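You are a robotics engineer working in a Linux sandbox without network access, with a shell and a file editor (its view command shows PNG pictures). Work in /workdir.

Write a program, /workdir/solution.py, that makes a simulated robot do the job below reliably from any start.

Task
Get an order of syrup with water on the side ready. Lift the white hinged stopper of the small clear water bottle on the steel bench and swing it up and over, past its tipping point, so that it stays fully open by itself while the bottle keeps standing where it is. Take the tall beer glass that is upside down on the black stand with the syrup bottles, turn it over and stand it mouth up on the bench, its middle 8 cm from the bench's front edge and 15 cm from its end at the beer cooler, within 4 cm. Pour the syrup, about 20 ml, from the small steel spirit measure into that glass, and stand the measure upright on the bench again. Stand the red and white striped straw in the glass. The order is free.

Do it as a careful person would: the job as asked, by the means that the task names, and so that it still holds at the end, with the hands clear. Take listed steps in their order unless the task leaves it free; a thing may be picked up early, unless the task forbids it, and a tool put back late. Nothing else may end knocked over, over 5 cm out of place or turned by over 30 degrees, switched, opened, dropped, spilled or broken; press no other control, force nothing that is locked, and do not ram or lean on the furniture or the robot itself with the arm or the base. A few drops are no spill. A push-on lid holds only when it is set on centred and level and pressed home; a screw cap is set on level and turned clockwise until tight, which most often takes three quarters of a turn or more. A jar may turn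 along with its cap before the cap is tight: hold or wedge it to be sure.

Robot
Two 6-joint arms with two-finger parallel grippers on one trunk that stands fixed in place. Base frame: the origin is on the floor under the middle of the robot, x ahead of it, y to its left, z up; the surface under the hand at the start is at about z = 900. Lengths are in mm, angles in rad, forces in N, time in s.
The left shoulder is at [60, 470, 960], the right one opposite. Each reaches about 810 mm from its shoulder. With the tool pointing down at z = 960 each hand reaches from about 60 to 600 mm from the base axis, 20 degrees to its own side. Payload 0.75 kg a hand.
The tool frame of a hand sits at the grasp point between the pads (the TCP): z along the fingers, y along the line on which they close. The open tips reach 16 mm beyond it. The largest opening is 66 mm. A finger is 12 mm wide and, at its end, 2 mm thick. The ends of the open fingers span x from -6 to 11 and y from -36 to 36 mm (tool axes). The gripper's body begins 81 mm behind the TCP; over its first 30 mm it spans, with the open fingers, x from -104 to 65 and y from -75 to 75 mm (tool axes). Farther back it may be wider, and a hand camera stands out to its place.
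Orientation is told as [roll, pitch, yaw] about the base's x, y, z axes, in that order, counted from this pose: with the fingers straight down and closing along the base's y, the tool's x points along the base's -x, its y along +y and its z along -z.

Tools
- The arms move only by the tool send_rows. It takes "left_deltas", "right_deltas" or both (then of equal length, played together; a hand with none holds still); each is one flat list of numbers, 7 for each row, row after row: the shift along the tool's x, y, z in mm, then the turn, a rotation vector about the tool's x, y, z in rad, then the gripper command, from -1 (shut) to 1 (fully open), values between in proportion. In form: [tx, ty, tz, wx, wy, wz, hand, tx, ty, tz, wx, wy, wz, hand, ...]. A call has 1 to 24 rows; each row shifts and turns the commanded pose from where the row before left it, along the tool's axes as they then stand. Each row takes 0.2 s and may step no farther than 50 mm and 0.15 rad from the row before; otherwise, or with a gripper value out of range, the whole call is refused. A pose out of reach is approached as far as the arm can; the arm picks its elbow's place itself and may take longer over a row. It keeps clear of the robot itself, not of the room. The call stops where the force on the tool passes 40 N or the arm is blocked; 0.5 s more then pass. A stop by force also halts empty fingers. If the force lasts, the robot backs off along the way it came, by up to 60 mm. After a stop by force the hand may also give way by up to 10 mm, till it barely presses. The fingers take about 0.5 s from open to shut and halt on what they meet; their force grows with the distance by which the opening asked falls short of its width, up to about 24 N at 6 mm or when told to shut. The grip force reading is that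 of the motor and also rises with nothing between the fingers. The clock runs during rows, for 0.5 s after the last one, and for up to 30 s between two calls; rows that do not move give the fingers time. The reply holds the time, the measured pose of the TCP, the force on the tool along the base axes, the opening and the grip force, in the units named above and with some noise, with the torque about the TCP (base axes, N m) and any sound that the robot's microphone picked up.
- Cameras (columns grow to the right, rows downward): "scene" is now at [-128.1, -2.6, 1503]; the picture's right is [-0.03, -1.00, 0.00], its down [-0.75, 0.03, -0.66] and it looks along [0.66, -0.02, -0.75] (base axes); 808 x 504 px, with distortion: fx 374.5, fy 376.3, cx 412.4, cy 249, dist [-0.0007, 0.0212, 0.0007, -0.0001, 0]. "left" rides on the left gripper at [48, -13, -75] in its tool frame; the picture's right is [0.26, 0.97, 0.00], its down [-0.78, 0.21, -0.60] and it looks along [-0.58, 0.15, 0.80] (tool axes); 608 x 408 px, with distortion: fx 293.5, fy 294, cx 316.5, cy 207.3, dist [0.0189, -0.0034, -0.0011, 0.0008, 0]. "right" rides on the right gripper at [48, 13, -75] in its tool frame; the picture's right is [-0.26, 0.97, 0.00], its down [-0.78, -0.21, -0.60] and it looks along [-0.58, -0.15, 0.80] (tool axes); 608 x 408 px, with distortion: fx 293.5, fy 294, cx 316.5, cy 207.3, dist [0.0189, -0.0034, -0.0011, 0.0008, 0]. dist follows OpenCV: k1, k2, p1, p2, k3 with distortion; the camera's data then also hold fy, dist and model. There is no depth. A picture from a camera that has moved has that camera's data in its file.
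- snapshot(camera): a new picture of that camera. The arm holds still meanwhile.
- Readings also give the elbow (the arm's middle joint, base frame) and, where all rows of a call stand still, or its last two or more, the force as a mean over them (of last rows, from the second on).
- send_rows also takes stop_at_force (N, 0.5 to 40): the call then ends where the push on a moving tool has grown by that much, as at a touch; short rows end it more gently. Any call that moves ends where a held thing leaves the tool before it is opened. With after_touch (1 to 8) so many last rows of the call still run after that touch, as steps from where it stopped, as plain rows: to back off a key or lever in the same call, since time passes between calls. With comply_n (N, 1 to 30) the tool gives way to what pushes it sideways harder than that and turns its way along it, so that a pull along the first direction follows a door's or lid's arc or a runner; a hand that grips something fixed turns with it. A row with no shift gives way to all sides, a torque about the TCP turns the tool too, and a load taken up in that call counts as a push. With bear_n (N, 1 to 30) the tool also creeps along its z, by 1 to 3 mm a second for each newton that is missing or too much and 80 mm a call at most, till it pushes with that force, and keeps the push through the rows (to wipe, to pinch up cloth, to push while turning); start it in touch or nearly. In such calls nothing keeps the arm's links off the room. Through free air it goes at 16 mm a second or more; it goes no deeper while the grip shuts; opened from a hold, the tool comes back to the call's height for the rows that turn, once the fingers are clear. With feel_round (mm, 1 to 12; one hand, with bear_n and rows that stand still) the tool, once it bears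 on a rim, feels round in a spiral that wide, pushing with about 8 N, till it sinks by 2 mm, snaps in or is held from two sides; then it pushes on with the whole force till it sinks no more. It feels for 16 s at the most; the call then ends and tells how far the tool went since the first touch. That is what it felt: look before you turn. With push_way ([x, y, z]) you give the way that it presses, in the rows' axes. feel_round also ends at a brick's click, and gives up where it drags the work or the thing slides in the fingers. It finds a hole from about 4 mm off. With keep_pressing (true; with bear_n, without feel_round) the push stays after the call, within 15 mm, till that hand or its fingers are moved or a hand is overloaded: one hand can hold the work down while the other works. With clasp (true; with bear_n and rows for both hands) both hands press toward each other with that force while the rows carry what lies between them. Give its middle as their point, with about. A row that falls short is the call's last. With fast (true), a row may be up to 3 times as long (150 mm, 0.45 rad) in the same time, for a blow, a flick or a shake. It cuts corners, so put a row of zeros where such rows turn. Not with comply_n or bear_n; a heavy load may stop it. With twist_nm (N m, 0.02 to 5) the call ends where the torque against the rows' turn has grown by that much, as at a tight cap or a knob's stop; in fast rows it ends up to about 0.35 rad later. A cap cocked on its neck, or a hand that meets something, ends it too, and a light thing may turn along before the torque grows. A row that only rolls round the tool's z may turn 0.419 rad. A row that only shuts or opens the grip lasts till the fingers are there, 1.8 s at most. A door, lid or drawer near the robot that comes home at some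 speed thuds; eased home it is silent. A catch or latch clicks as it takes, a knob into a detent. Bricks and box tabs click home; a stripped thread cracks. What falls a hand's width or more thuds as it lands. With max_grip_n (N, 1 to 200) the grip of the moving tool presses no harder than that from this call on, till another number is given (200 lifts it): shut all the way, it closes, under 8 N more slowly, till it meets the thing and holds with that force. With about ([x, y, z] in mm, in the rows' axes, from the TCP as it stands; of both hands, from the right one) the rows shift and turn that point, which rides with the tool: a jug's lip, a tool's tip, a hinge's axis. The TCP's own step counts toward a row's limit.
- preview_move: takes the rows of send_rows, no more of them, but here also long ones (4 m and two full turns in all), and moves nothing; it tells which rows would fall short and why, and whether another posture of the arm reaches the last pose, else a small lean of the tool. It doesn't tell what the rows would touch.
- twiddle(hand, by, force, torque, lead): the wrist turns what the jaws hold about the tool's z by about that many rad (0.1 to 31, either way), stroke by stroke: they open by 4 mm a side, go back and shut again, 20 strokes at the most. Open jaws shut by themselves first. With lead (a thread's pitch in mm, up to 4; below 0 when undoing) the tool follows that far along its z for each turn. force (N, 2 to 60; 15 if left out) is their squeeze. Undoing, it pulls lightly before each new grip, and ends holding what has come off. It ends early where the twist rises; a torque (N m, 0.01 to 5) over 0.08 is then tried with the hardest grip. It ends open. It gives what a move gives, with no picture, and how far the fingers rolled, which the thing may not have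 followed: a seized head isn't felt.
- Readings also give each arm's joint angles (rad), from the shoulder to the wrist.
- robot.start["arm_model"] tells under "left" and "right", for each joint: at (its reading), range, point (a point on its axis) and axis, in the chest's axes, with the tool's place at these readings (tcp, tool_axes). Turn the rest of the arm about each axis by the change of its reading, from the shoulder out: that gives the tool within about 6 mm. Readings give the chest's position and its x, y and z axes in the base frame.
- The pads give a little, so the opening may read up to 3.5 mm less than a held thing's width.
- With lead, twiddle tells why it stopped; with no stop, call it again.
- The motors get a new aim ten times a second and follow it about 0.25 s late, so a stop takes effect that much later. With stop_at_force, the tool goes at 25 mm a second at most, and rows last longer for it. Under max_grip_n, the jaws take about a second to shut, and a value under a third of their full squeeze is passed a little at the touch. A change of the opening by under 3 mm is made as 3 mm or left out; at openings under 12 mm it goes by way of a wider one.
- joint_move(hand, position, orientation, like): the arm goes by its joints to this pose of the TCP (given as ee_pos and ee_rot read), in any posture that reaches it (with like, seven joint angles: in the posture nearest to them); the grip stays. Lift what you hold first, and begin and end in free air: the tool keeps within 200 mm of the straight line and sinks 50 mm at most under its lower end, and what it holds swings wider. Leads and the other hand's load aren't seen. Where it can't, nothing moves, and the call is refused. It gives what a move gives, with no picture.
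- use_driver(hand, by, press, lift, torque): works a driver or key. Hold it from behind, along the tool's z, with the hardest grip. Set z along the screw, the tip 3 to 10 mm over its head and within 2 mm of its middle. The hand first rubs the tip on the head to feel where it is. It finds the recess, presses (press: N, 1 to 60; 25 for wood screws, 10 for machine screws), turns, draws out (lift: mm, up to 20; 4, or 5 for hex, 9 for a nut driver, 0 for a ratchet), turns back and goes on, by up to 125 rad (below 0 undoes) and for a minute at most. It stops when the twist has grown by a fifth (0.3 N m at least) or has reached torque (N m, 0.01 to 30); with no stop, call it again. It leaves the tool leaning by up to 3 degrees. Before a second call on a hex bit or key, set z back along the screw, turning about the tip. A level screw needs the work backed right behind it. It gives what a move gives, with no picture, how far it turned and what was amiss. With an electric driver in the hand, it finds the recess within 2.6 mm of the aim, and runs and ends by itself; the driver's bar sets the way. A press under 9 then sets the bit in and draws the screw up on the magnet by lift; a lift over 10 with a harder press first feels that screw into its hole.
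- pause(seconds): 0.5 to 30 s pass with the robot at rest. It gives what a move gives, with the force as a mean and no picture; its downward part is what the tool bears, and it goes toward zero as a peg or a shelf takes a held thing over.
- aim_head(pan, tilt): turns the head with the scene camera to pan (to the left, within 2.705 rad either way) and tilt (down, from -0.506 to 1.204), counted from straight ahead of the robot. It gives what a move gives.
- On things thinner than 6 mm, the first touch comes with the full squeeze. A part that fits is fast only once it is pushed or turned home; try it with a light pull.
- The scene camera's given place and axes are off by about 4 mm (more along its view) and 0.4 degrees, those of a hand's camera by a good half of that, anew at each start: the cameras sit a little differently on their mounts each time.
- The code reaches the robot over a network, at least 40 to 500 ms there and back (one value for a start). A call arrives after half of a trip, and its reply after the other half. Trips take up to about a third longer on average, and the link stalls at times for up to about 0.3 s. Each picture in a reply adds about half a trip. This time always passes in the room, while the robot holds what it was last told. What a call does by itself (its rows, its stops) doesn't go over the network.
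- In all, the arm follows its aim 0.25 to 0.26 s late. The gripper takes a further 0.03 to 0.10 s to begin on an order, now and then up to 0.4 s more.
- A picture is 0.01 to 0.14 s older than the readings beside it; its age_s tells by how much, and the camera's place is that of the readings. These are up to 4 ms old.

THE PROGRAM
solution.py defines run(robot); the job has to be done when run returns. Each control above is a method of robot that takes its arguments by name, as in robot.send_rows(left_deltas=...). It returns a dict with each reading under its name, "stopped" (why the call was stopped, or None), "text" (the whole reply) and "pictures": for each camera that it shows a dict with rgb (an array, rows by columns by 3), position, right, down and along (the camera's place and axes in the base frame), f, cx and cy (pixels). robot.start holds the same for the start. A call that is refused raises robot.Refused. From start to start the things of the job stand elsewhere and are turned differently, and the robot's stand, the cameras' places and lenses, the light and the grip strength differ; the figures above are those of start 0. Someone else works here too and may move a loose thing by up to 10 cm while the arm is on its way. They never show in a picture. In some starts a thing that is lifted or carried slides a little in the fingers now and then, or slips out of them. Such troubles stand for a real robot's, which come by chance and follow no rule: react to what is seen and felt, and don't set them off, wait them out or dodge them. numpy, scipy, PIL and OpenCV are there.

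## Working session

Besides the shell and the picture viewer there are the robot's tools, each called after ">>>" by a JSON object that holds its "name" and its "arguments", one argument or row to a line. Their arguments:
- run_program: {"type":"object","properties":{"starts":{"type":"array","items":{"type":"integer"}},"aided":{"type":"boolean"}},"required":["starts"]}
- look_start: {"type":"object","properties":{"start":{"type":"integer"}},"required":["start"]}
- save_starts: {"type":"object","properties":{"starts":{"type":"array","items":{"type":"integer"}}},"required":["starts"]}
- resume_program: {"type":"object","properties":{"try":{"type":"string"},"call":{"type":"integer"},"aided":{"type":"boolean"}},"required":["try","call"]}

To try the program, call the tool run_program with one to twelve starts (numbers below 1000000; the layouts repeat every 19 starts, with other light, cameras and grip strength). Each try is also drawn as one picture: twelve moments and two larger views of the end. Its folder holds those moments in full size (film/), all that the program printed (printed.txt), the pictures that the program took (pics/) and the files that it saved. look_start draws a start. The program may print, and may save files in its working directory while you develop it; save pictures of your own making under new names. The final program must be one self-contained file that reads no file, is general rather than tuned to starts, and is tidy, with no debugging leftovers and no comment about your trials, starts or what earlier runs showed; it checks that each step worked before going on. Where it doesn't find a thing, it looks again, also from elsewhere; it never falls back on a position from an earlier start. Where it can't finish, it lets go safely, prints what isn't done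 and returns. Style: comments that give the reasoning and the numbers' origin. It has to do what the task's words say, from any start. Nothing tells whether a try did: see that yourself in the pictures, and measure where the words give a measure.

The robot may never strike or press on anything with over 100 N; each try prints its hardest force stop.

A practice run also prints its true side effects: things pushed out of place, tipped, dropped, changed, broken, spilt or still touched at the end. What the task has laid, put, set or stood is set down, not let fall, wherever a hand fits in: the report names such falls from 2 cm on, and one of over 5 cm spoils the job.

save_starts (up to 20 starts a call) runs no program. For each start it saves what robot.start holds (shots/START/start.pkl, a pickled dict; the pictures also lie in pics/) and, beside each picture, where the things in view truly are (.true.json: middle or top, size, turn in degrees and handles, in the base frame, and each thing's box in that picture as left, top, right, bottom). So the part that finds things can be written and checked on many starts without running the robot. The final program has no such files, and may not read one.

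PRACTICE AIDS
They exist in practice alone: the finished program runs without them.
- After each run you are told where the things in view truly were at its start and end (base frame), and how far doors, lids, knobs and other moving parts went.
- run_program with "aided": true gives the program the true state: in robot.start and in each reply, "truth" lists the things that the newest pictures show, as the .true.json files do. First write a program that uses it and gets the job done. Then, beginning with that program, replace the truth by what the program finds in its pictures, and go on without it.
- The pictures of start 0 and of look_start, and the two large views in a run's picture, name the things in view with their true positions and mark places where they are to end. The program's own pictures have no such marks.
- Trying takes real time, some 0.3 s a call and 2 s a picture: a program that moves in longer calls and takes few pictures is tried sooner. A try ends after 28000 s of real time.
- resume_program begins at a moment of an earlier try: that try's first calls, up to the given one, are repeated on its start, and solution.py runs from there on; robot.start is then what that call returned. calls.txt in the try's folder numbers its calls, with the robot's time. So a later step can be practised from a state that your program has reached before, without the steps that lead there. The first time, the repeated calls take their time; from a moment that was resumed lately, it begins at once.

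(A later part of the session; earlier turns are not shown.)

```bash
cd /workdir; ls; ls dev dev/parts; wc -l dev/parts/*
```

```text
dev
pics
runs
shots
solution.py
start0
tab.py
dev:
an1.py
an10.py
an11.py
an12.py
an13.py
an14.py
an15.py
an16.py
an2.py
an3.py
an4.py
an5.py
an6.py
an7.py
an8.py
an9.py
build.py
cache.py
cal_010.pkl
cands.pkl
design.py
design2.py
e2.py
e3.py
e4.py
g1.py
g10.py
g11.py
g12.py
g13.py
g2.py
g3.py
g4.py
g5.py
g6.py
g7.py
g8.py
g9.py
geo.py
h1.py
h10.py
h11.py
h12.py
h13.py
h14.py
h15.py
h16.py
h17.py
h18.py
h2.py
h3.py
h4.py
h5.py
h6.py
h7.py
h8.py
h9.py
k1.py
k2.py
k3.py
k4.py
k5.py
kin.py
kin0.py
lg.py
logger.py
mont.py
mot0.py
o1.py
o2.py
off.py
ov.py
parts
parts_017
reg0.py
rp.py
sm.py
t1.py
t2.py
t3.py
t4.py
t_cal.py
t_cal2.py
vp.py

dev/parts:
a_base.py
b_arm.py
c_calib.py
d_find.py
d_round.py
d_stopper.py
d_straw.py
e_room.py
e_room_eyes.py
f_job.py
g_stopper.py
h_glass.py
i_syrup.py
j_straw.py
k_run.py
  142 dev/parts/a_base.py
  323 dev/parts/b_arm.py
  165 dev/parts/c_calib.py
   23 dev/parts/d_find.py
  178 dev/parts/d_round.py
   69 dev/parts/d_stopper.py
   90 dev/parts/d_straw.py
  120 dev/parts/e_room.py
   30 dev/parts/e_room_eyes.py
  282 dev/parts/f_job.py
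   67 dev/parts/g_stopper.py
   73 dev/parts/h_glass.py
  122 dev/parts/i_syrup.py
  110 dev/parts/j_straw.py
   81 dev/parts/k_run.py
 1875 total
```

```bash
cd /workdir/dev; cat parts/a_base.py parts/b_arm.py
```

```text
"""Gets an order of syrup with water on the side ready (lengths in mm, base frame)."""
import copy
import warnings
from collections import Counter
from contextlib import suppress

import cv2
import numpy as np
from scipy.ndimage import maximum_filter, uniform_filter1d
from scipy.optimize import least_squares, minimize
from scipy.spatial.distance import cdist
from scipy.spatial.transform import Rotation

TOP = 900.0                                # height of the bench and of the black stand
EX, EY, UP = np.eye(3)
FINGERS_DOWN = np.diag([-1.0, 1.0, -1.0])  # the tool's axes at roll = pitch = yaw = 0
FULL_GAP = 66.0


class Trouble(Exception):
    """A step can't go on as planned."""


def unit(v):
    return v / np.linalg.norm(v, axis=-1, keepdims=True)


def cross(a, b):
    """Cross products along the last axis; several times faster than numpy's for short lists."""
    return a[..., [1, 2, 0]] * b[..., [2, 0, 1]] - a[..., [2, 0, 1]] * b[..., [1, 2, 0]]


def turn(vector):
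    """Rotation matrix of a rotation vector."""
    return cv2.Rodrigues(np.array(vector, float))[0]


def turn_of(matrix):
    return Rotation.from_matrix(matrix).as_rotvec()


def squared(matrix):
    """The rotation nearest to a matrix of rounded axes."""
    u, _, vt = np.linalg.svd(matrix)
    return u @ vt


def heading(yaw):
    return np.array([np.cos(np.radians(yaw)), np.sin(np.radians(yaw)), 0.0])


def aim(yaw, down, roll=0.0):
    """Tool axes for fingers that point toward yaw and so far down (degrees).

    At roll 0 the jaws close level and the hand's camera is underneath; at 180 it is on top.
    """
    yaw, down, roll = np.radians([yaw, down - 90.0, roll])
    return turn(yaw * UP) @ turn(down * EY) @ FINGERS_DOWN @ turn(roll * UP)


def level(yaw, axis, lean=0.0):
    """Tool axes toward yaw that stand a held thing upright, or lean its foot forward by so many degrees."""
    return aim(yaw, np.degrees(np.arctan2(-axis[2], abs(axis[0]))) - lean, 180 * (axis[0] > 0))


def yaw_of(way):
    return np.degrees(np.arctan2(way[1], way[0]))


def back(pose, distance):
    """A pose, which is the TCP's place and the tool's axes, drawn back along its fingers."""
    return pose[0] - distance * pose[1][:, 2], pose[1]


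def raised(pose, height):
    return pose[0] + height * UP, pose[1]


def angle_between(a, b):
    return np.degrees(np.arccos(np.clip(unit(a) @ unit(b), -1.0, 1.0)))


class View:
    """A picture with its camera. The calibration keeps place and axes up to date."""

    def __init__(self, name, picture):
        self.name, self.rgb = name, np.asarray(picture["rgb"])
        self.told_place = np.array(picture["position"], float)
        self.told_axes = squared(np.array([picture[k] for k in ("right", "down", "along")], float).T)
        self.place, self.axes = self.told_place, self.told_axes
        self.focal = np.array([picture["f"], picture.get("fy", picture["f"])], float)
        self.centre = np.array([picture["cx"], picture["cy"]], float)
        self.dist = np.array(picture.get("dist", np.zeros(5)), float)
        # On a log scale, contrasts don't depend on the brightness of the light.
        self.grey = np.log(cv2.cvtColor(self.rgb, cv2.COLOR_RGB2GRAY).astype(np.float32) + 10)
        self.free = np.ones(self.grey.shape, np.uint8)  # 0 where the robot hides the room
        self.free[:3] = self.free[-3:] = self.free[:, :3] = self.free[:, -3:] = 0
        self.joints, self.fields = None, {}

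    def pixels(self, points):
        local = (np.asarray(points, float) - self.place) @ self.axes
        depth = np.maximum(local[..., 2], 1e-3)
        x, y = np.clip(local[..., 0] / depth, -2, 2), np.clip(local[..., 1] / depth, -2, 2)
        k1, k2, p1, p2, k3 = self.dist
        r = x * x + y * y
        gain = 1 + r * (k1 + r * (k2 + r * k3))
        return np.stack([x * gain + 2 * p1 * x * y + p2 * (r + 2 * x * x),
                         y * gain + 2 * p2 * x * y + p1 * (r + 2 * y * y)], -1) * self.focal + self.centre

    def rays(self, pixels):
        plain = (np.asarray(pixels, float) - self.centre) / self.focal
        xy = cv2.undistortPoints(plain.reshape(-1, 1, 2), np.eye(3), self.dist)[:, 0]
        return unit(np.c_[xy, np.ones(len(xy))]) @ self.axes.T

    def sample(self, image, points):
        """Values of an image of this view at a grid of points in the room."""
        uv = self.pixels(points).astype(np.float32)
        return cv2.remap(image, uv[..., 0], uv[..., 1], cv2.INTER_LINEAR)

    def hide(self, points, margin=4):
        """Marks the outline of a convex part of the robot as hiding the room."""
        points = points[(points - self.place) @ self.axes[:, 2] > 3]
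        if len(points) >= 3:
            hull = cv2.convexHull(np.rint(self.pixels(points)).astype(np.int32))
            cv2.fillConvexPoly(self.free, hull, 0)
            cv2.polylines(self.free, [hull], True, 0, 2 * margin + 1)


def at_height(place, rays, z):
    """Where rays from a place meet the level z."""
    return place + rays * ((z - place[..., 2]) / rays[..., 2])[..., None]


def level_grid(x0, x1, y0, y1, step, z=TOP):
    x, y = np.meshgrid(np.arange(x0, x1, step), np.arange(y0, y1, step), indexing="ij")
    return np.stack([x, y, np.full(x.shape, z)], -1)



def around(place, reach):
    """Places 3 mm apart on the level of this one."""
    return place + level_grid(-reach, reach + 1, -reach, reach + 1, 3.0, 0.0).reshape(-1, 3)

# --- The arm -------------------------------------------------------------------------------

REAL_JOINTS = [0, 1, 3, 4, 5, 6]  # the third of the seven readings is a dummy
# From commanded against read joint angles: friction makes a joint trail by PLAY on either side
# of where gravity leaves it (SAG). Each is a fixed part and a part per metre of the hand's lever.
PLAY = np.array([[3.0, 2.0, 8.0, 3.0, 4.0, 4.0], [0, 37, 0, 0, 0, 0]]) / 1000
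SAG = np.array([[0.0, -6.0, 6.0, 0.0, 0.0, 0.0], [0, 57, 0, 52, 27, 0]]) / 1000
# The hand's shape in tool axes, from the task's figures and from pictures of one hand taken by
# the other. A finger is a V frame, given as sections (z, x from, x to, inner y, outer y).
FINGER = [(16, -4, 10, 0, 3), (0, -10, 15, 1, 8), (-20, -19, 23, 2, 14),
          (-40, -27, 30, 3, 21), (-60, -30, 31, 3, 24)]
HAND_BLOCKS = [((-31, 31), (-75, 75), (-97, -66)),       # rail
               ((31, 65), (-28, 28), (-92, -64)),        # camera
               ((-110, -62), (-23, 23), (-138, -92)),    # bracket opposite the camera
               ((-62, 26), (-22, 22), (-138, -100))]     # motor


def block_points(block):
    """Points no more than 22 mm apart on the faces of a box."""
    sides = [np.linspace(a, b, int(np.ceil((b - a) / 22)) + 1) for a, b in block]
    points = np.stack(np.meshgrid(*sides), -1).reshape(-1, 3)
    return points[np.isin(points, np.ravel(block)).any(1)]


def finger_points(gap, side):
    return np.array([[x, side * (gap / 2 + y), z] for z, *s in FINGER for x in s[:2] for y in s[2:]], float)


HAND_POINTS = np.vstack([block_points(block) for block in HAND_BLOCKS])
NO_LOAD = np.zeros((0, 4))


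def levers(tcp, tool, points, axes):
    """The lever in metres about each joint of the hand's weight, which lies 100 behind the TCP."""
    return cross(tcp - 100 * tool[:, 2] - points, axes)[:, 2] / 1000


class Arm:
    """One arm. Its joints and poses are the true ones: the readings, corrected by errors.

    errors holds the six joints' offsets, the foot's shift (x, y, z) and lean (about x, y), and
    how far the second to fifth joint flex for each metre of the hand's lever.
    """

    def __init__(self, robot, side):
        self.robot, self.side = robot, side
        model, chest = robot.start["arm_model"][side], np.array(robot.start["chest position"])
        self.model_at, self.limits, points, axes = (
            np.array(model[key], float)[REAL_JOINTS] for key in ("at", "range", "point", "axis"))
        self.model_points, self.model_axes = points + chest, unit(axes)
        self.model_tcp, self.model_tool = model["tcp"] + chest, squared(np.array(model["tool_axes"]).T)
        view = View(side, robot.start["pictures"][side])
        self.mount_place = self.model_tool.T @ (view.place - self.model_tcp)
        self.mount_axes = self.model_tool.T @ view.axes
        self.errors = np.zeros(15)
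        self.way, self.bias = np.zeros(6), np.zeros((2, 6))  # each joint's last direction; see follow
        self.command, self.grip = self.model_at.copy(), 1.0
        self.thing = self.foot = self.axis = None  # what is held, with its foot and axis in tool axes
        self.load = NO_LOAD  # balls (centre in tool axes, radius) that outline it
        self.origin, self.trail = None, []  # where its foot was taken from, and the joints passed since
        self.read(robot.start)
        self.ideal = copy.copy(self)  # the arm as its controller takes it to be

    def read(self, reply):
        self.reading = np.array(reply[self.side + "_joint angles"], float)[REAL_JOINTS]
        self.gap = reply[self.side + "_finger_gap"]

    def _check_grip(self):
        if self.thing and self.gap < self.thing.gaps[0]:
            name, self.thing, self.load = self.thing.name, None, NO_LOAD
            raise Trouble(f"the {name} has slipped out of the fingers")

    @property
    def offset(self):
        return self.errors[:6]

    @property
    def joints(self):
        return self.reading + self.offset

    def chain(self, joints, errors=None):
        """The TCP, the tool's axes, and each joint's point and axis."""
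        rotation, shift, points, axes = np.eye(3), np.zeros(3), np.empty((6, 3)), np.empty((6, 3))
        for i, angle in enumerate(joints - self.model_at):
            points[i], axes[i] = rotation @ self.model_points[i] + shift, rotation @ self.model_axes[i]
            rotation = rotation @ turn(self.model_axes[i] * angle)
            shift = points[i] - rotation @ self.model_points[i]
        errors = self.errors if errors is None else errors
        tcp, tool = rotation @ self.model_tcp + shift, rotation @ self.model_tool
        spins = axes * (np.r_[0, errors[11:], 0] * levers(tcp, tool, points, axes))[:, None]
        spins[0] = errors[9], errors[10], 0
        return tcp + errors[6:9] + cross(spins, tcp - points).sum(0), turn(spins.sum(0)) @ tool, points, axes

    def pose(self, joints=None):
        return self.chain(self.joints if joints is None else joints)[:2]

    def solve(self, place, tool, near):
        """The joints for a pose, in the posture of near; None if it is out of reach."""
        joints = np.array(near, float)
        for _ in range(30):
            tcp, now, points, axes = self.chain(joints)
            error = np.r_[(place - tcp) / 300, turn_of(tool @ now.T)]  # 300 mm count as 1 rad
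            if np.abs(error).max() < 1e-4:
                return joints
            jacobian = np.r_[cross(axes, tcp - points).T / 300, axes.T]
            step = jacobian.T @ np.linalg.solve(jacobian @ jacobian.T + 1e-5 * np.eye(6), error)
            joints += step * min(1.0, 0.6 / np.abs(step).max())
        return None

    def within_limits(self, joints, margin=0.04):
        motor = joints - self.offset
        return bool(np.all((motor > self.limits[:, 0] + margin) & (motor < self.limits[:, 1] - margin)))

    def postures(self, place, tool):
        """The joints for a pose with the elbow up, for either bend of the wrist."""
        wrist = place - 200 * tool[:, 2] - self.model_points[1]  # the wrist is 200 behind the TCP
        if np.linalg.norm(wrist) > 595:  # upper arm 306 and forearm 300, not quite straight
            return []
        waist = np.arctan2(wrist[1], wrist[0]) * self.model_axes[0, 2]
        joints = self.solve(place, tool, [waist, 0.0, 1.6, 0.5, 0.8, 0.0])
        if joints is None or joints[2] < 0.1:
            return []
        both = [(j + np.pi) % (2 * np.pi) - np.pi
                for j in (joints, joints * [1, 1, 1, 1, -1, 1] + [0, 0, 0, np.pi, 0, np.pi])]
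        both = [self.solve(place, tool, j) for j in both]
        return [j for j in both if j is not None and self.within_limits(j)]

    def track(self, poses, near):
        """The joints along poses; None where one is out of reach or the wrist would flip."""
        path = []
        for place, tool in poses:
            joints = self.solve(place, tool, near)
            if joints is None or not self.within_limits(joints) or abs(joints[4]) < 0.12 \
                    or joints[4] * near[4] < 0 or joints[2] < 0.35:
                return None
            path.append(joints)
            near = joints
        return path

    def balls(self, joints, gap, load=None, fingers=True):
        """Points with radii that outline the arm, its hand and its load."""
        tcp, tool, points, _ = self.chain(joints)
        hand = np.vstack([HAND_POINTS] + [finger_points(gap, side) for side in (-1, 1) if fingers])
        local = np.vstack([np.c_[hand, np.zeros(len(hand))], [[0, 0, -150, 36], [0, 0, -190, 40]],
                           self.load if load is None else load])
        shoulder, elbow, wrist = points[1], points[2], points[4]
        share = np.linspace(0, 1, 9)[:, None]
        links = np.vstack([np.c_[wrist + (elbow - wrist) * share, [40] * 4 + [30] * 5],
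                           np.c_[elbow + (shoulder - elbow) * share[:6], [38] * 6]])
        return np.vstack([np.c_[tcp + local[:, :3] @ tool.T, local[:, 3]], links])

    def hull(self):
        """A few large balls that cover the arm as it stands."""
        tcp, tool = self.pose()
        hand = np.array([(0, 0, -15, 30 + self.gap / 4), (0, -45, -78, 46), (0, 45, -78, 46), (45, 0, -78, 34),
                         (-85, 0, -115, 40), (-20, 0, -120, 48)])
        return np.vstack([np.c_[tcp + hand[:, :3] @ tool.T, hand[:, 3]], self.balls(self.joints, 0)[-15:]])

    def _rows(self, commands):
        """Rows that lead the command through these motor angles, cut to the length allowed."""
        rows, (place, tool) = [], self.ideal.pose(self.command)
        for command in commands:
            goal, goal_tool = self.ideal.pose(command)
            spin = turn_of(tool.T @ goal_tool)
            count = int(max(np.linalg.norm(goal - place) / 48, np.linalg.norm(spin) / 0.145)) + 1
            shift = (goal - place) / count
            for _ in range(count):
                rows.append([*(tool.T @ shift), *(spin / count), self.grip])
                tool = tool @ turn(spin / count)
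            place, tool, self.command = goal, goal_tool, command
        return np.array(rows)

    def _command_for(self, joints):
        """The motor angles to ask for, so that the arm comes to rest at these joints."""
        factors = np.array([np.ones(6), levers(*self.chain(joints))])
        sag, play = (SAG * factors).sum(0), (PLAY * np.abs(factors)).sum(0)
        bias = (self.bias[0] * (1 - self.way) + self.bias[1] * (1 + self.way)) / 2
        return joints - self.offset - sag - bias + play * self.way

    def _send(self, rows, **options):
        for first in range(0, len(rows), 24):
            reply = self.robot.send_rows(
                **{self.side + "_deltas": rows[first:first + 24].ravel().tolist()}, **options)
            self.read(reply)
            if reply["stopped"] or self.thing and self.gap < self.thing.gaps[0]:
                self.command = self.reading
                self.jump(self.joints)
                raise Trouble(f"the {self.side} arm was stopped: {reply['stopped']}")

    def jump(self, joints):
        """A move by the joints. Rows are relative; this also tells where the command now stands."""
        self.way = np.zeros(6)
        command = self._command_for(joints)
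        place, tool = self.ideal.pose(command)
        with warnings.catch_warnings():
            warnings.simplefilter("ignore")  # a level hand has no unique angles; any will do
            angles = Rotation.from_matrix(tool @ FINGERS_DOWN).as_euler("xyz")
        reply = self.robot.joint_move(hand=self.side, position=place.tolist(), orientation=angles.tolist(),
                                      like=np.insert(command, 2, 0.0).tolist())
        self.read(reply)
        self.command = command
        self.trail.append(joints)
        self._check_grip()
        if reply["stopped"] or np.abs(self.joints - joints).max() > 0.5:
            self.command = self.reading
            raise Trouble(f"the {self.side} arm didn't reach its posture: {reply['stopped']}")

    def follow(self, path, learn=1.0):
        """Plays joint vectors, one a row, with friction and sag fed forward.

        What a joint still lacks at the end is learnt as a bias for its direction, and half of
        it for the other. Nothing must be learnt where the hand may bear on something.
        """
        commands, before, start = [], self.joints, self.reading
        for joints in path:
            self.way = np.clip(self.way + (joints - before) / 0.002, -1, 1)
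            commands.append(self._command_for(joints))
            before = joints
        self._send(self._rows(commands))
        self.trail += path[5:-1:6] + path[-1:]
        lack = np.clip(self.joints - path[-1], -0.03, 0.03)
        lack *= learn * ((np.abs(self.reading - start) > 0.004) | (np.abs(lack) > 0.0025))
        self.bias += lack * (0.75 + 0.25 * np.array([-self.way, self.way]))

    def line(self, place, tool=None, speed=100.0, spin=0.5, learn=1.0):
        """Goes straight to a pose, easing in and out; speeds are peaks, per second."""
        start = self.pose()
        self.sweep(eased(start, (place, start[1] if tool is None else tool), speed, spin), learn)

    def sweep(self, poses, learn=1.0):
        """Passes through poses that lie 0.2 s apart."""
        path = self.track(poses, self.joints)
        if path is None:
            raise Trouble(f"the {self.side} arm has no way to {np.round(poses[-1][0])}")
        self.follow(path, learn)

    def go(self, place, tool=None, speed=100.0, spin=0.5, within=1.5):
        """A straight move, then small ones until the hand is within so many mm."""
        tool = self.pose()[1] if tool is None else tool
        for _ in range(5):
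            self.line(place, tool, speed, spin)
            tcp, now = self.pose()
            if np.linalg.norm(tcp - place) < within and np.linalg.norm(turn_of(now.T @ tool)) < 0.01 * within:
                return
            speed, spin = min(speed, 30.0), min(spin, 0.2)

    def touch_down(self, place, tool, beyond):
        """Lowers the hand to where it should bear on the bench, and on; tells whether it met something."""
        self.go(place + 14 * UP, tool, 50)
        self.line(place + 7 * UP, tool, 20)  # learns how the joints trail on the way down
        for depth in np.arange(0.0, beyond + 4, 4):
            self.line(place - depth * UP, tool, 15, learn=0)
            lag = self.pose()[0][2] - place[2] + depth
            print('   touch', depth, round(lag, 2), self.pose()[0] - place, self.robot.last[self.side + '_force'])  #D
            if lag > 3.5:  # in free air it is under 2
                self.line(place + (lag - depth - 1) * UP, tool, 15, learn=0)
                return True
        return False

    def swing(self, goal):
        """Goes straight in joint space."""
        start = self.joints
        count = int(np.max(np.abs(goal - start) / [0.07, 0.07, 0.09, 0.12, 0.1, 0.14]) * 1.5) + 2
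        path = [start + (goal - start) * share for share in ease(count)]
        if min(abs(joints[4]) for joints in [start] + path) > 0.25:
            return self.follow(path, 0.4)  # at speed, much of what is lacking is chance
        # With the wrist nearly straight, tool poses don't tell the posture: go by the joints,
        # in short legs so that the way stays the one that was checked.
        legs = int(np.max(np.abs(goal - start) / [0.6, 0.6, 0.6, 1.3, 0.9, 1.8])) + 1
        for leg in range(1, legs + 1):
            joints = start + (goal - start) * leg / legs
            if abs(joints[4]) < 0.12:
                joints[4] = np.copysign(0.12, goal[4])
            self.jump(joints)

    def set_gap(self, gap, force=200.0, wait=1):
        """Opens or shuts the fingers; returns the opening that they came to."""
        self.grip = float(np.clip(2 * gap / FULL_GAP - 1, -1, 1))
        self._send(np.array([[0.0] * 6 + [self.grip]] * wait), max_grip_n=force)
        return self.gap

    def hold(self, thing, foot, axis):
        """Notes how a thing lies in the hand, from its foot and axis in the room.

        The flat pads centre it between them and turn it into their plane.
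        """
        tcp, tool = self.pose()
        self.thing, self.foot, self.axis = thing, tool.T @ (foot - tcp) * [1, 0, 1], unit(tool.T @ axis * [1, 0, 1])
        self.load = thing.load(self.foot, self.axis)

    def held(self):
        """The held thing's foot and axis in the room."""
        tcp, tool = self.pose()
        return tcp + tool @ self.foot, tool @ self.axis

    def take(self, thing, foot, axis, force=200.0):
        if not thing.gaps[0] <= self.set_gap(0, force, 5) <= thing.gaps[1]:
            raise Trouble(f"the fingers shut to {self.gap} mm, so not on the {thing.name}")
        self.hold(thing, foot, axis)
        self.origin, self.trail = foot, [self.joints]

    def release(self, gap=FULL_GAP):
        self.thing, self.load = None, NO_LOAD
        self.set_gap(gap, wait=4)


def ease(count):
    share = np.arange(1, count + 1) / count
    return share * share * (3 - 2 * share)


def between(start, goal, shares):
    spin = turn_of(goal[1] @ start[1].T)
    return [(start[0] + (goal[0] - start[0]) * share, turn(spin * share) @ start[1]) for share in shares]


def eased(start, goal, speed, spin):
    """Poses 0.2 s apart from start to goal. The easing peaks at 1.5 times the mean speed."""
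    seconds = 1.5 * max(np.linalg.norm(goal[0] - start[0]) / speed,
                        np.linalg.norm(turn_of(goal[1] @ start[1].T)) / spin)
    return between(start, goal, ease(max(2, int(np.ceil(seconds / 0.2)))))
```

```bash
cd /workdir/dev; cat parts/c_calib.py parts/d_find.py parts/d_round.py
```

```text
# --- Calibration ---------------------------------------------------------------------------

CELL = 1.5  # mm a pixel in the views of the bench from above


def scratches(view, grid, reach, corner):
    """The fine texture of the bench as seen from above, and where it can be seen."""
    seen = (view.sample(view.free, grid) > 0) & (np.linalg.norm(grid - view.place, axis=-1) < reach)
    seen &= (grid[..., 0] > corner[0] + 6) & (grid[..., 1] < corner[1] - 2)  # the gleam of the edges wanders
    seen = cv2.erode(seen.astype(np.uint8), np.ones((7, 7), np.uint8))
    grey = view.sample(view.grey, grid)
    # Scratches are 2 mm wide and 2 % brighter than the steel; stronger edges mustn't outweigh them.
    fine = cv2.GaussianBlur(grey, (0, 0), 1.0) - cv2.GaussianBlur(grey, (0, 0), 3.5)
    return np.tanh(fine / 0.02) * seen, seen


class Calibration:
    """Finds the joints' offsets and the cameras' mounts by matching the bench's scratches.

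    The readings are off by degrees, but by constant joint offsets. A scratch that the scene
    camera and a hand's camera both see must lie at one place on the bench, and a few pictures
    from unlike postures then fix all offsets and mounts to about a millimetre.
    """

    # Expected size of each unknown, from the task's figures: the scene camera's shift and turn,
    # then for each arm its errors and its camera's shift and turn.
    ARM_SPREAD = np.r_[[0.012] * 3, [0.06] * 3, [1.5] * 3, [0.006] * 2, [0.012, 0.02, 0.06, 0.06]]
    SPREAD = np.r_[4, 4, 10, [0.007] * 3, np.tile(np.r_[ARM_SPREAD, 2, 2, 5, [0.004] * 3], 2)]

    def __init__(self, arms, scene, corner):
        self.arms, self.scene, self.corner = arms, scene, corner
        self.values, self.matches = np.zeros(len(self.SPREAD)), []

    def share(self, name, values):
        return values[6:27] if name == "left" else values[27:]

    def camera(self, view, values):
        if view.name == "scene":
            return view.told_place + view.told_axes @ values[:3], view.told_axes @ turn(values[3:6])
        arm, own = self.arms[view.name], self.share(view.name, values)
        tcp, tool = arm.chain(view.joints + own[:6], own[:15])[:2]
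        return tcp + tool @ (arm.mount_place + arm.mount_axes @ own[15:18]), tool @ arm.mount_axes @ turn(own[18:])

    def correct(self, view):
        view.place, view.axes = self.camera(view, self.values)
        return view

    def _compare(self, view, grid, reference, search, half=16):
        """For patches of 5 cm, their likeness to the scene picture at each shift."""
        # Beyond three camera heights the bench is seen at too flat an angle.
        texture, seen = scratches(view, grid, 3.2 * (view.place[2] - TOP), self.corner)
        points, likeness, edge = [], [], half + search
        for i in range(edge, grid.shape[0] - edge, half):
            for j in range(edge, grid.shape[1] - edge, half):
                if reference[i, j] != 0 and seen[i - half:i + half + 1, j - half:j + half + 1].mean() > 0.75:
                    points.append(grid[i, j])
                    likeness.append(cv2.matchTemplate(
                        reference[i - edge:i + edge + 1, j - edge:j + edge + 1],
                        texture[i - half:i + half + 1, j - half:j + half + 1], cv2.TM_CCOEFF_NORMED))
        return np.array(points), np.array(likeness)

    def _guesses(self, view, grid, reference, search=40):
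        """Turns of the hand to try: none, then those up to 8 degrees that most patches agree on.

        They are about the wrist, since its joints have the largest offsets.
        """
        yield view.place, view.axes
        points, likeness = self._compare(view, grid, reference, search)
        if len(points) < 12:
            return
        likeness = np.maximum(maximum_filter(likeness, (1, 5, 5)), 0) ** 2
        pick = np.linspace(0, len(points) - 1, min(len(points), 120)).astype(int)
        steps = np.radians(np.arange(-8.4, 8.5, 0.7))
        turns = np.stack(np.meshgrid(steps, steps, steps), -1).reshape(-1, 3)
        spins = Rotation.from_rotvec(turns).as_matrix()
        wrist = self.arms[view.name].chain(view.joints)[2][4]
        places = wrist + spins @ (view.place - wrist)
        rays = np.einsum("tij,pj->tpi", spins, points[pick] - view.place)
        shifts = at_height(places[:, None], rays, TOP) - points[pick]
        cells = np.rint(shifts[..., :2] / CELL).astype(int) + search
        inside = ((cells >= 0) & (cells <= 2 * search)).all(-1)
        cells = np.clip(cells, 0, 2 * search)
        votes = (likeness[pick, cells[..., 0], cells[..., 1]] * inside).sum(1)
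        for _ in range(8):
            best = votes.argmax()
            yield places[best], spins[best] @ view.axes
            votes[np.median(np.linalg.norm(shifts - shifts[best], axis=-1), axis=1) < 9] = 0

    def _peaks(self, view, grid, reference, search):
        """Rays of the view, the scene picture's points that they match, and each match's weights."""
        rays, targets, weights = [], [], []
        patches = list(zip(*self._compare(view, grid, reference, search)))
        for point, likeness in patches:
            i, j = np.unravel_index(likeness.argmax(), likeness.shape)
            if likeness[i, j] < 0.4 or min(i, j) == 0 or max(i, j) == 2 * search:
                continue
            m = likeness[i - 1:i + 2, j - 1:j + 2]
            mixed = (m[0, 2] + m[2, 0] - m[0, 0] - m[2, 2]) / 4
            bend = np.array([[2 * m[1, 1] - m[0, 1] - m[2, 1], mixed], [mixed, 2 * m[1, 1] - m[1, 0] - m[1, 2]]])
            sharpness, directions = np.linalg.eigh(bend)  # a lone scratch tells nothing along itself
            if sharpness[0] > 0.005:
                fine = np.clip(np.linalg.solve(bend, [m[2, 1] - m[0, 1], m[1, 2] - m[1, 0]]) / 2, -1, 1)
                rays.append(view.axes.T @ (point - view.place))
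                targets.append(point + np.r_[(np.array([i, j]) - search + fine) * CELL, 0])
                weights.append((directions * np.sqrt(sharpness / 0.15)).T * m[1, 1])
        return np.array(rays), np.array(targets), np.array(weights), len(patches)

    @staticmethod
    def _misses(place, axes, rays, targets, weights):
        return np.einsum("pij,pj->pi", weights, (at_height(place, rays @ axes.T, TOP) - targets)[:, :2])

    def _match(self, view, guess, grid, reference):
        """The matches that agree on one pose of the camera, starting from a guess; None if too few do."""
        trial = copy.copy(view)
        trial.place, trial.axes = guess
        for search in (8, 8, 6, 3):
            rays, targets, weights, patches = self._peaks(trial, grid, reference, search)
            if len(rays) < 12:
                return None
            fit = least_squares(  # matches are good to 0.4 mm; the camera's place is known to 15
                lambda v: np.r_[self._misses(trial.place + v[3:], turn(v[:3]) @ trial.axes, rays, targets,
                                             weights).ravel() / 0.4, (trial.place + v[3:] - view.place) / 15],
                np.zeros(6), loss="cauchy", x_scale=[0.01] * 3 + [3.0] * 3, max_nfev=30)
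            trial.place, trial.axes = trial.place + fit.x[3:], turn(fit.x[:3]) @ trial.axes
        good = np.linalg.norm(self._misses(trial.place, trial.axes, rays, targets, weights), axis=1) < 0.8
        print('      match', view.name, good.sum(), len(good), patches)  #D
        # At the right pose a quarter of all patches agree; a wrong one may still fit a twentieth.
        if good.sum() < max(20, 0.11 * patches, 0.6 * len(good)):
            return None
        return view, rays[good], (targets[good] - self.scene.place) @ self.scene.axes, weights[good]

    def add(self, view):
        """Takes a hand's picture into the calibration, if it shows enough of the bench."""
        x, y = self.corner[:2]
        grid = level_grid(x - 80, x + 560, y - 1150, y + 80, CELL)
        reference = scratches(self.scene, grid, 1300, self.corner)[0]
        for guess in self._guesses(self.correct(view), grid, reference):
            match = self._match(view, guess, grid, reference)
            if match:
                self.matches.append(match)
                self._adjust()
                return True
        return False

    def count(self, name):
        return sum(view.name == name for view, *_ in self.matches)

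    def _adjust(self):
        def residuals(values):
            place, axes = self.camera(self.scene, values)
            parts = [values / self.SPREAD]
            for view, rays, scene_rays, weights in self.matches:
                targets = at_height(place, scene_rays @ axes.T, TOP)
                misses = self._misses(*self.camera(view, values), rays, targets, weights).ravel()
                # A picture's matches share their errors, so it counts as 20 of them at most.
                # The soft limit at 1 mm keeps a falsely matched picture from winning.
                parts.append(misses / (1 + misses ** 2) ** 0.25 / 0.4 / np.sqrt(max(1, len(rays) / 20)))
            return np.concatenate(parts)

        self.values = least_squares(residuals, self.values, x_scale=self.SPREAD, max_nfev=15, ftol=1e-4).x
        self.correct(self.scene)
        for name, arm in self.arms.items():
            arm.errors = self.share(name, self.values)[:15].copy()


# --- Finding things ------------------------------------------------------------------------

def strong_peaks(values):
    return np.flatnonzero((values >= 0.4 * values.max()) & (values == maximum_filter(values, 15)))


def find_corner(scene):
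    """The bench's front corner at the cooler, from its two edges as seen from above."""
    grid = level_grid(120, 800, -500, 560, 1.0)
    xs, ys = grid[:, 0, 0], grid[0, :, 1]
    grey = cv2.GaussianBlur(scene.sample(scene.grey, grid), (0, 0), 1.5)
    # Coming from the right, the end is the first long step from light steel to dark. Medians
    # along an edge ignore whatever stands on it or crosses it.
    step = np.median(-np.gradient(grey, axis=1)[(xs > 380) & (xs < 650)], axis=0) * (ys > 50)
    end = strong_peaks(step)[0]
    # The front edge gleams. The drawers' edges below it run the same way, but seem nearer.
    profile = np.median(grey[:, max(0, end - 420):end - 10], axis=1)
    ridge = (2 * profile - np.roll(profile, 6) - np.roll(profile, -6)) * ((xs > 130) & (xs < 520))
    front = strong_peaks(ridge)[-1]
    if step[end] < 0.02 or ridge[front] < 0.06:
        return None
    return np.array([xs[front], ys[end], TOP])


def edge_field(view, blur):
    """For each pixel, cosine and sine of twice its edge's direction, times the edge's clarity.

    Glass and steel look lighter or darker than what is behind them, so only the direction counts.
    """
    if blur not in view.fields:
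        gy, gx = np.gradient(cv2.GaussianBlur(view.grey, (0, 0), 0.8))
        power = gx * gx + gy * gy
        # The median is the picture's grain; an edge of a few times that counts nearly in full.
        power += 4 * np.median(power[view.free > 0]) + 1e-5
        field = cv2.GaussianBlur(np.dstack([gx * gx - gy * gy, 2 * gx * gy]) / power[..., None], (0, 0), blur)
        view.fields[blur] = np.dstack([field * view.free[..., None], view.free]).astype(np.float32)
    return view.fields[blur]


def edge_support(view, points, tangents, blur):
    """How well edges run along the tangents at these points (-1 to 1), and whether they are in view."""
    uv = view.pixels(points)
    du, dv = np.moveaxis(view.pixels(points + tangents) - uv, -1, 0)
    uv = uv.astype(np.float32)
    cosine, sine, seen = np.moveaxis(cv2.remap(edge_field(view, blur), uv[..., 0], uv[..., 1], cv2.INTER_LINEAR), -1, 0)
    return (cosine * (dv * dv - du * du) - sine * 2 * du * dv) / (du * du + dv * dv + 1e-9), seen


def best_place(score, places):
    """Of places 3 mm apart on a level, the best by score(places, rough), refined to 0.4 mm."""
    rough, found = score(places, True), []
    for _ in range(4):
        best = places[rough.argmax()]
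        rough[np.linalg.norm(places - best, axis=1) < 9] = -1
        for cell in (1.5, 0.4):
            near = best + level_grid(-3 * cell, 3.1 * cell, -3 * cell, 3.1 * cell, cell, 0.0).reshape(-1, 3)
            fine = score(near, False)
            best = near[fine.argmax()]
        found.append((best, fine.max()))
    return max(found, key=lambda pair: pair[1])


def climb(score, start, steps):
    """The values near start with the highest score, and that score."""
    simplex = np.vstack([start, start + np.diag(steps)])
    fit = minimize(lambda values: -score(values), start, method="Nelder-Mead",
                   options={"initial_simplex": simplex, "xatol": 0.05, "fatol": 1e-3})
    return fit.x, -fit.fun


class Round:
    """A round thing: its profile and the rings that show on it, both as (height, radius).

    Fine rings show only from close by. The fingers come with an opening, and take it at the
    height grip, with that point of its axis at seat in tool axes; they then stop within gaps.
    """

    def __init__(self, name, profile, opening, grip, seat, gaps, rings=(), fine_rings=()):
        self.name, self.opening, self.grip, self.seat, self.gaps = name, opening, grip, np.array(seat), gaps
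        self.rings, self.fine_rings = rings, fine_rings
        self.heights, self.radii = np.array(profile, float).T
        self.height = self.heights[-1]

    def radius(self, height):
        return np.interp(height, self.heights, self.radii)

    def grasp(self, foot, axis, tool):
        return foot + self.grip * axis - tool @ self.seat, tool

    def outline(self, feet, axis, eye, step, close):
        """Points and tangents of the outline for each of the feet, and which of them can be seen."""
        sight = eye - feet
        rise = sight @ axis
        toward = sight - rise[:, None] * axis
        distance = np.linalg.norm(toward, axis=1)[:, None]
        toward = toward / distance
        aside = cross(axis, toward)

        def outward(angles):
            return np.cos(angles)[..., None] * toward[:, None] + np.sin(angles)[..., None] * aside[:, None]

        h = np.arange(self.heights[0] + step / 2, self.height, step)
        r, slope = self.radius(h), (self.radius(h + 1) - self.radius(h - 1)) / 2
        cosine = (r + slope * (rise[:, None] - h)) / distance  # where the line of sight grazes the wall
        parts = []
        for side in (-1, 1):
            out = outward(side * np.arccos(np.clip(cosine, -1, 1)))
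            parts.append((h[:, None] * axis + r[:, None] * out, axis + slope[:, None] * out, np.abs(cosine) < 0.9))
        for height, radius in self.rings + self.fine_rings * close:
            # From close by, reflections streak the walls lengthwise, so the rings count for more.
            count = int((220 if close else 5 * radius) / step)
            angles = np.linspace(-np.pi, np.pi, count, endpoint=False) + 0 * distance
            out = outward(angles)
            whole = rise > height if height else rise < 0  # from behind, only its near half shows
            whole &= (height, radius) in self.rings
            parts.append((height * axis + radius * out, cross(axis, out), whole[:, None] | (np.abs(angles) < 1.6)))
        points, tangents, shown = (np.concatenate(part, 1) for part in zip(*parts))
        return feet[:, None] + points, tangents, shown

    def scores(self, views, feet, axis, blur, step=3.0, close=False):
        """The mean edge support of the outline over the views, for each of the feet."""
        total, count = np.zeros(len(feet)), np.zeros(len(feet))
        for view in views:
            for first in range(0, len(feet), 4000):
                some = slice(first, first + 4000)
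                points, tangents, shown = self.outline(feet[some], axis, view.place, step, close)
                support, seen = edge_support(view, points, tangents, blur)
                total[some] += (support * shown).sum(1) / shown.sum(1)
                count[some] += (seen * shown).sum(1) / shown.sum(1)
        return total / np.maximum(count, 0.6 * min(len(views), 4))  # a glimpse of a part isn't a sighting

    def find(self, views, feet, axis=UP):
        return best_place(lambda some, rough: self.scores(views, some, axis, *((1.2, 7.0) if rough else (0.7,))), feet)

    def refine(self, view, foot, axis):
        """The foot within 10 of this one, in all three directions, that fits a close picture best.

        A hand's camera sits fast on the hand, so this is true to the fingers in any posture.
        """
        sight = unit(foot + self.height / 2 * axis - view.place)
        aside = unit(cross(sight, axis))
        frame = np.array([1.5 * sight, aside, cross(sight, aside)])  # depth shows least
        for blur, cell, count in ((2.0, 1.25, 17), (1.0, 0.5, 7)):
            feet = foot + (np.indices((count,) * 3).reshape(3, -1).T - count // 2) * cell @ frame
            scores = self.scores([view], feet, axis, blur, close=True)
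            foot = feet[scores.argmax()]
        return foot, scores.max()

    def spot(self, view, foot, axis):
        """The foot in a close picture: near this one, unless a place within 110 fits clearly better."""
        feet = around(foot, 110)
        rough, fits = self.scores([view], feet, axis, 2.5, 5.0, close=True), [self.refine(view, foot, axis)]
        for _ in range(3):
            rough[np.linalg.norm(feet - fits[-1][0], axis=1) < 15] = -1
            fits.append(self.refine(view, feet[rough.argmax()], axis))
        print('      spot', self.name, [(np.round(f - foot).tolist(), round(float(s), 2)) for f, s in fits])  #D
        return max(fits, key=lambda fit: fit[1] + 0.03 * (fit is fits[0]))[0]

    def in_hand(self, view, foot, axis, tool):
        """Its foot and axis near these, from a picture by the hand that holds it.

        Between flat pads it can shift along the tool's x and z and turn about its y. Small shifts
        and turns together look much alike, so each of the first 30 mm or degrees has to earn 0.003.
        """
        def placed(shifts, angle):
            now = turn(np.radians(angle) * tool[:, 1]) @ axis
            return foot + self.grip * (axis - now) + shifts @ tool.T, now

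        def merits(shifts, angle, blur):
            return (self.scores([view], *placed(shifts, angle), blur, close=True)
                    - 0.003 * np.minimum(np.linalg.norm(shifts, axis=1) + abs(angle), 30))

        grid = np.array([(x, 0, z) for x in np.arange(-self.grip, self.grip, 1.2) for z in range(-14, 15, 2)])
        rough = [(found.max(), *grid[found.argmax()], angle)
                 for angle in np.arange(-39, 40, 3.0) for found in [merits(grid, angle, 2.0)]]
        fits = [climb(lambda v: merits(v[None, :3], v[3], 1.0)[0] - 0.02 * v[1] ** 2, start[1:], [0.5, 0.5, 1.5, 2])
                for start in sorted(rough)[-5:]]
        best, score = max(fits, key=lambda fit: fit[1])
        print('      in hand', self.name, best, round(score, 2), round(merits(np.zeros((1, 3)), 0, 1.0)[0], 2))  #D
        return placed(best[:3], best[3])

    def load(self, foot, axis):
        """Points on the thing, as balls, from its foot and axis in tool axes."""
        heights = np.linspace(0, self.height, int(self.height / 20) + 1)
        out = unit(cross(axis, EY))
        return np.array([[*(foot + h * axis + self.radius(h) * (turn(axis * angle) @ out)), 0]
                         for h in heights for angle in np.arange(8) * np.pi / 4])


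# Sizes are measured in close pictures. The glass is held where it is slim and straight, near its
# centre of mass, with little to spare on the way in, because the cooler is right beside it. Its
# rings are the foot, the floor and the mouth. The measure is held by its waist. The straw's foot
# is its far end; it is held 20 from the other, and will stand out of the glass by 50.
GLASS_FLOOR = 12.0
GLASS = Round("glass", [(0, 25.3), (15, 24.3), (35, 23.3), (55, 23.7), (73, 25.3), (88, 26.8), (105, 28.4),
                        (120, 29.5), (140, 29), (158, 27.5)], opening=60.0, grip=64.0, seat=(0, 0, 4), gaps=(41, 55),
              rings=((0, 24), (GLASS_FLOOR, 22.6), (158, 27.5)))
MEASURE = Round("measure", [(0, 18.8), (36.5, 8.6), (88, 21.5)], opening=54.0, grip=36.5, seat=(2.5, 0, -1),
                gaps=(14, 34), rings=((0, 18.8), (88, 21.4)), fine_rings=((36.2, 8.7), (85.2, 20.7)))
STRAW = Round("straw", [(0, 3), (197, 3)], opening=30.0, grip=177.0, seat=(3, 0, 13), gaps=(2, 8))
```

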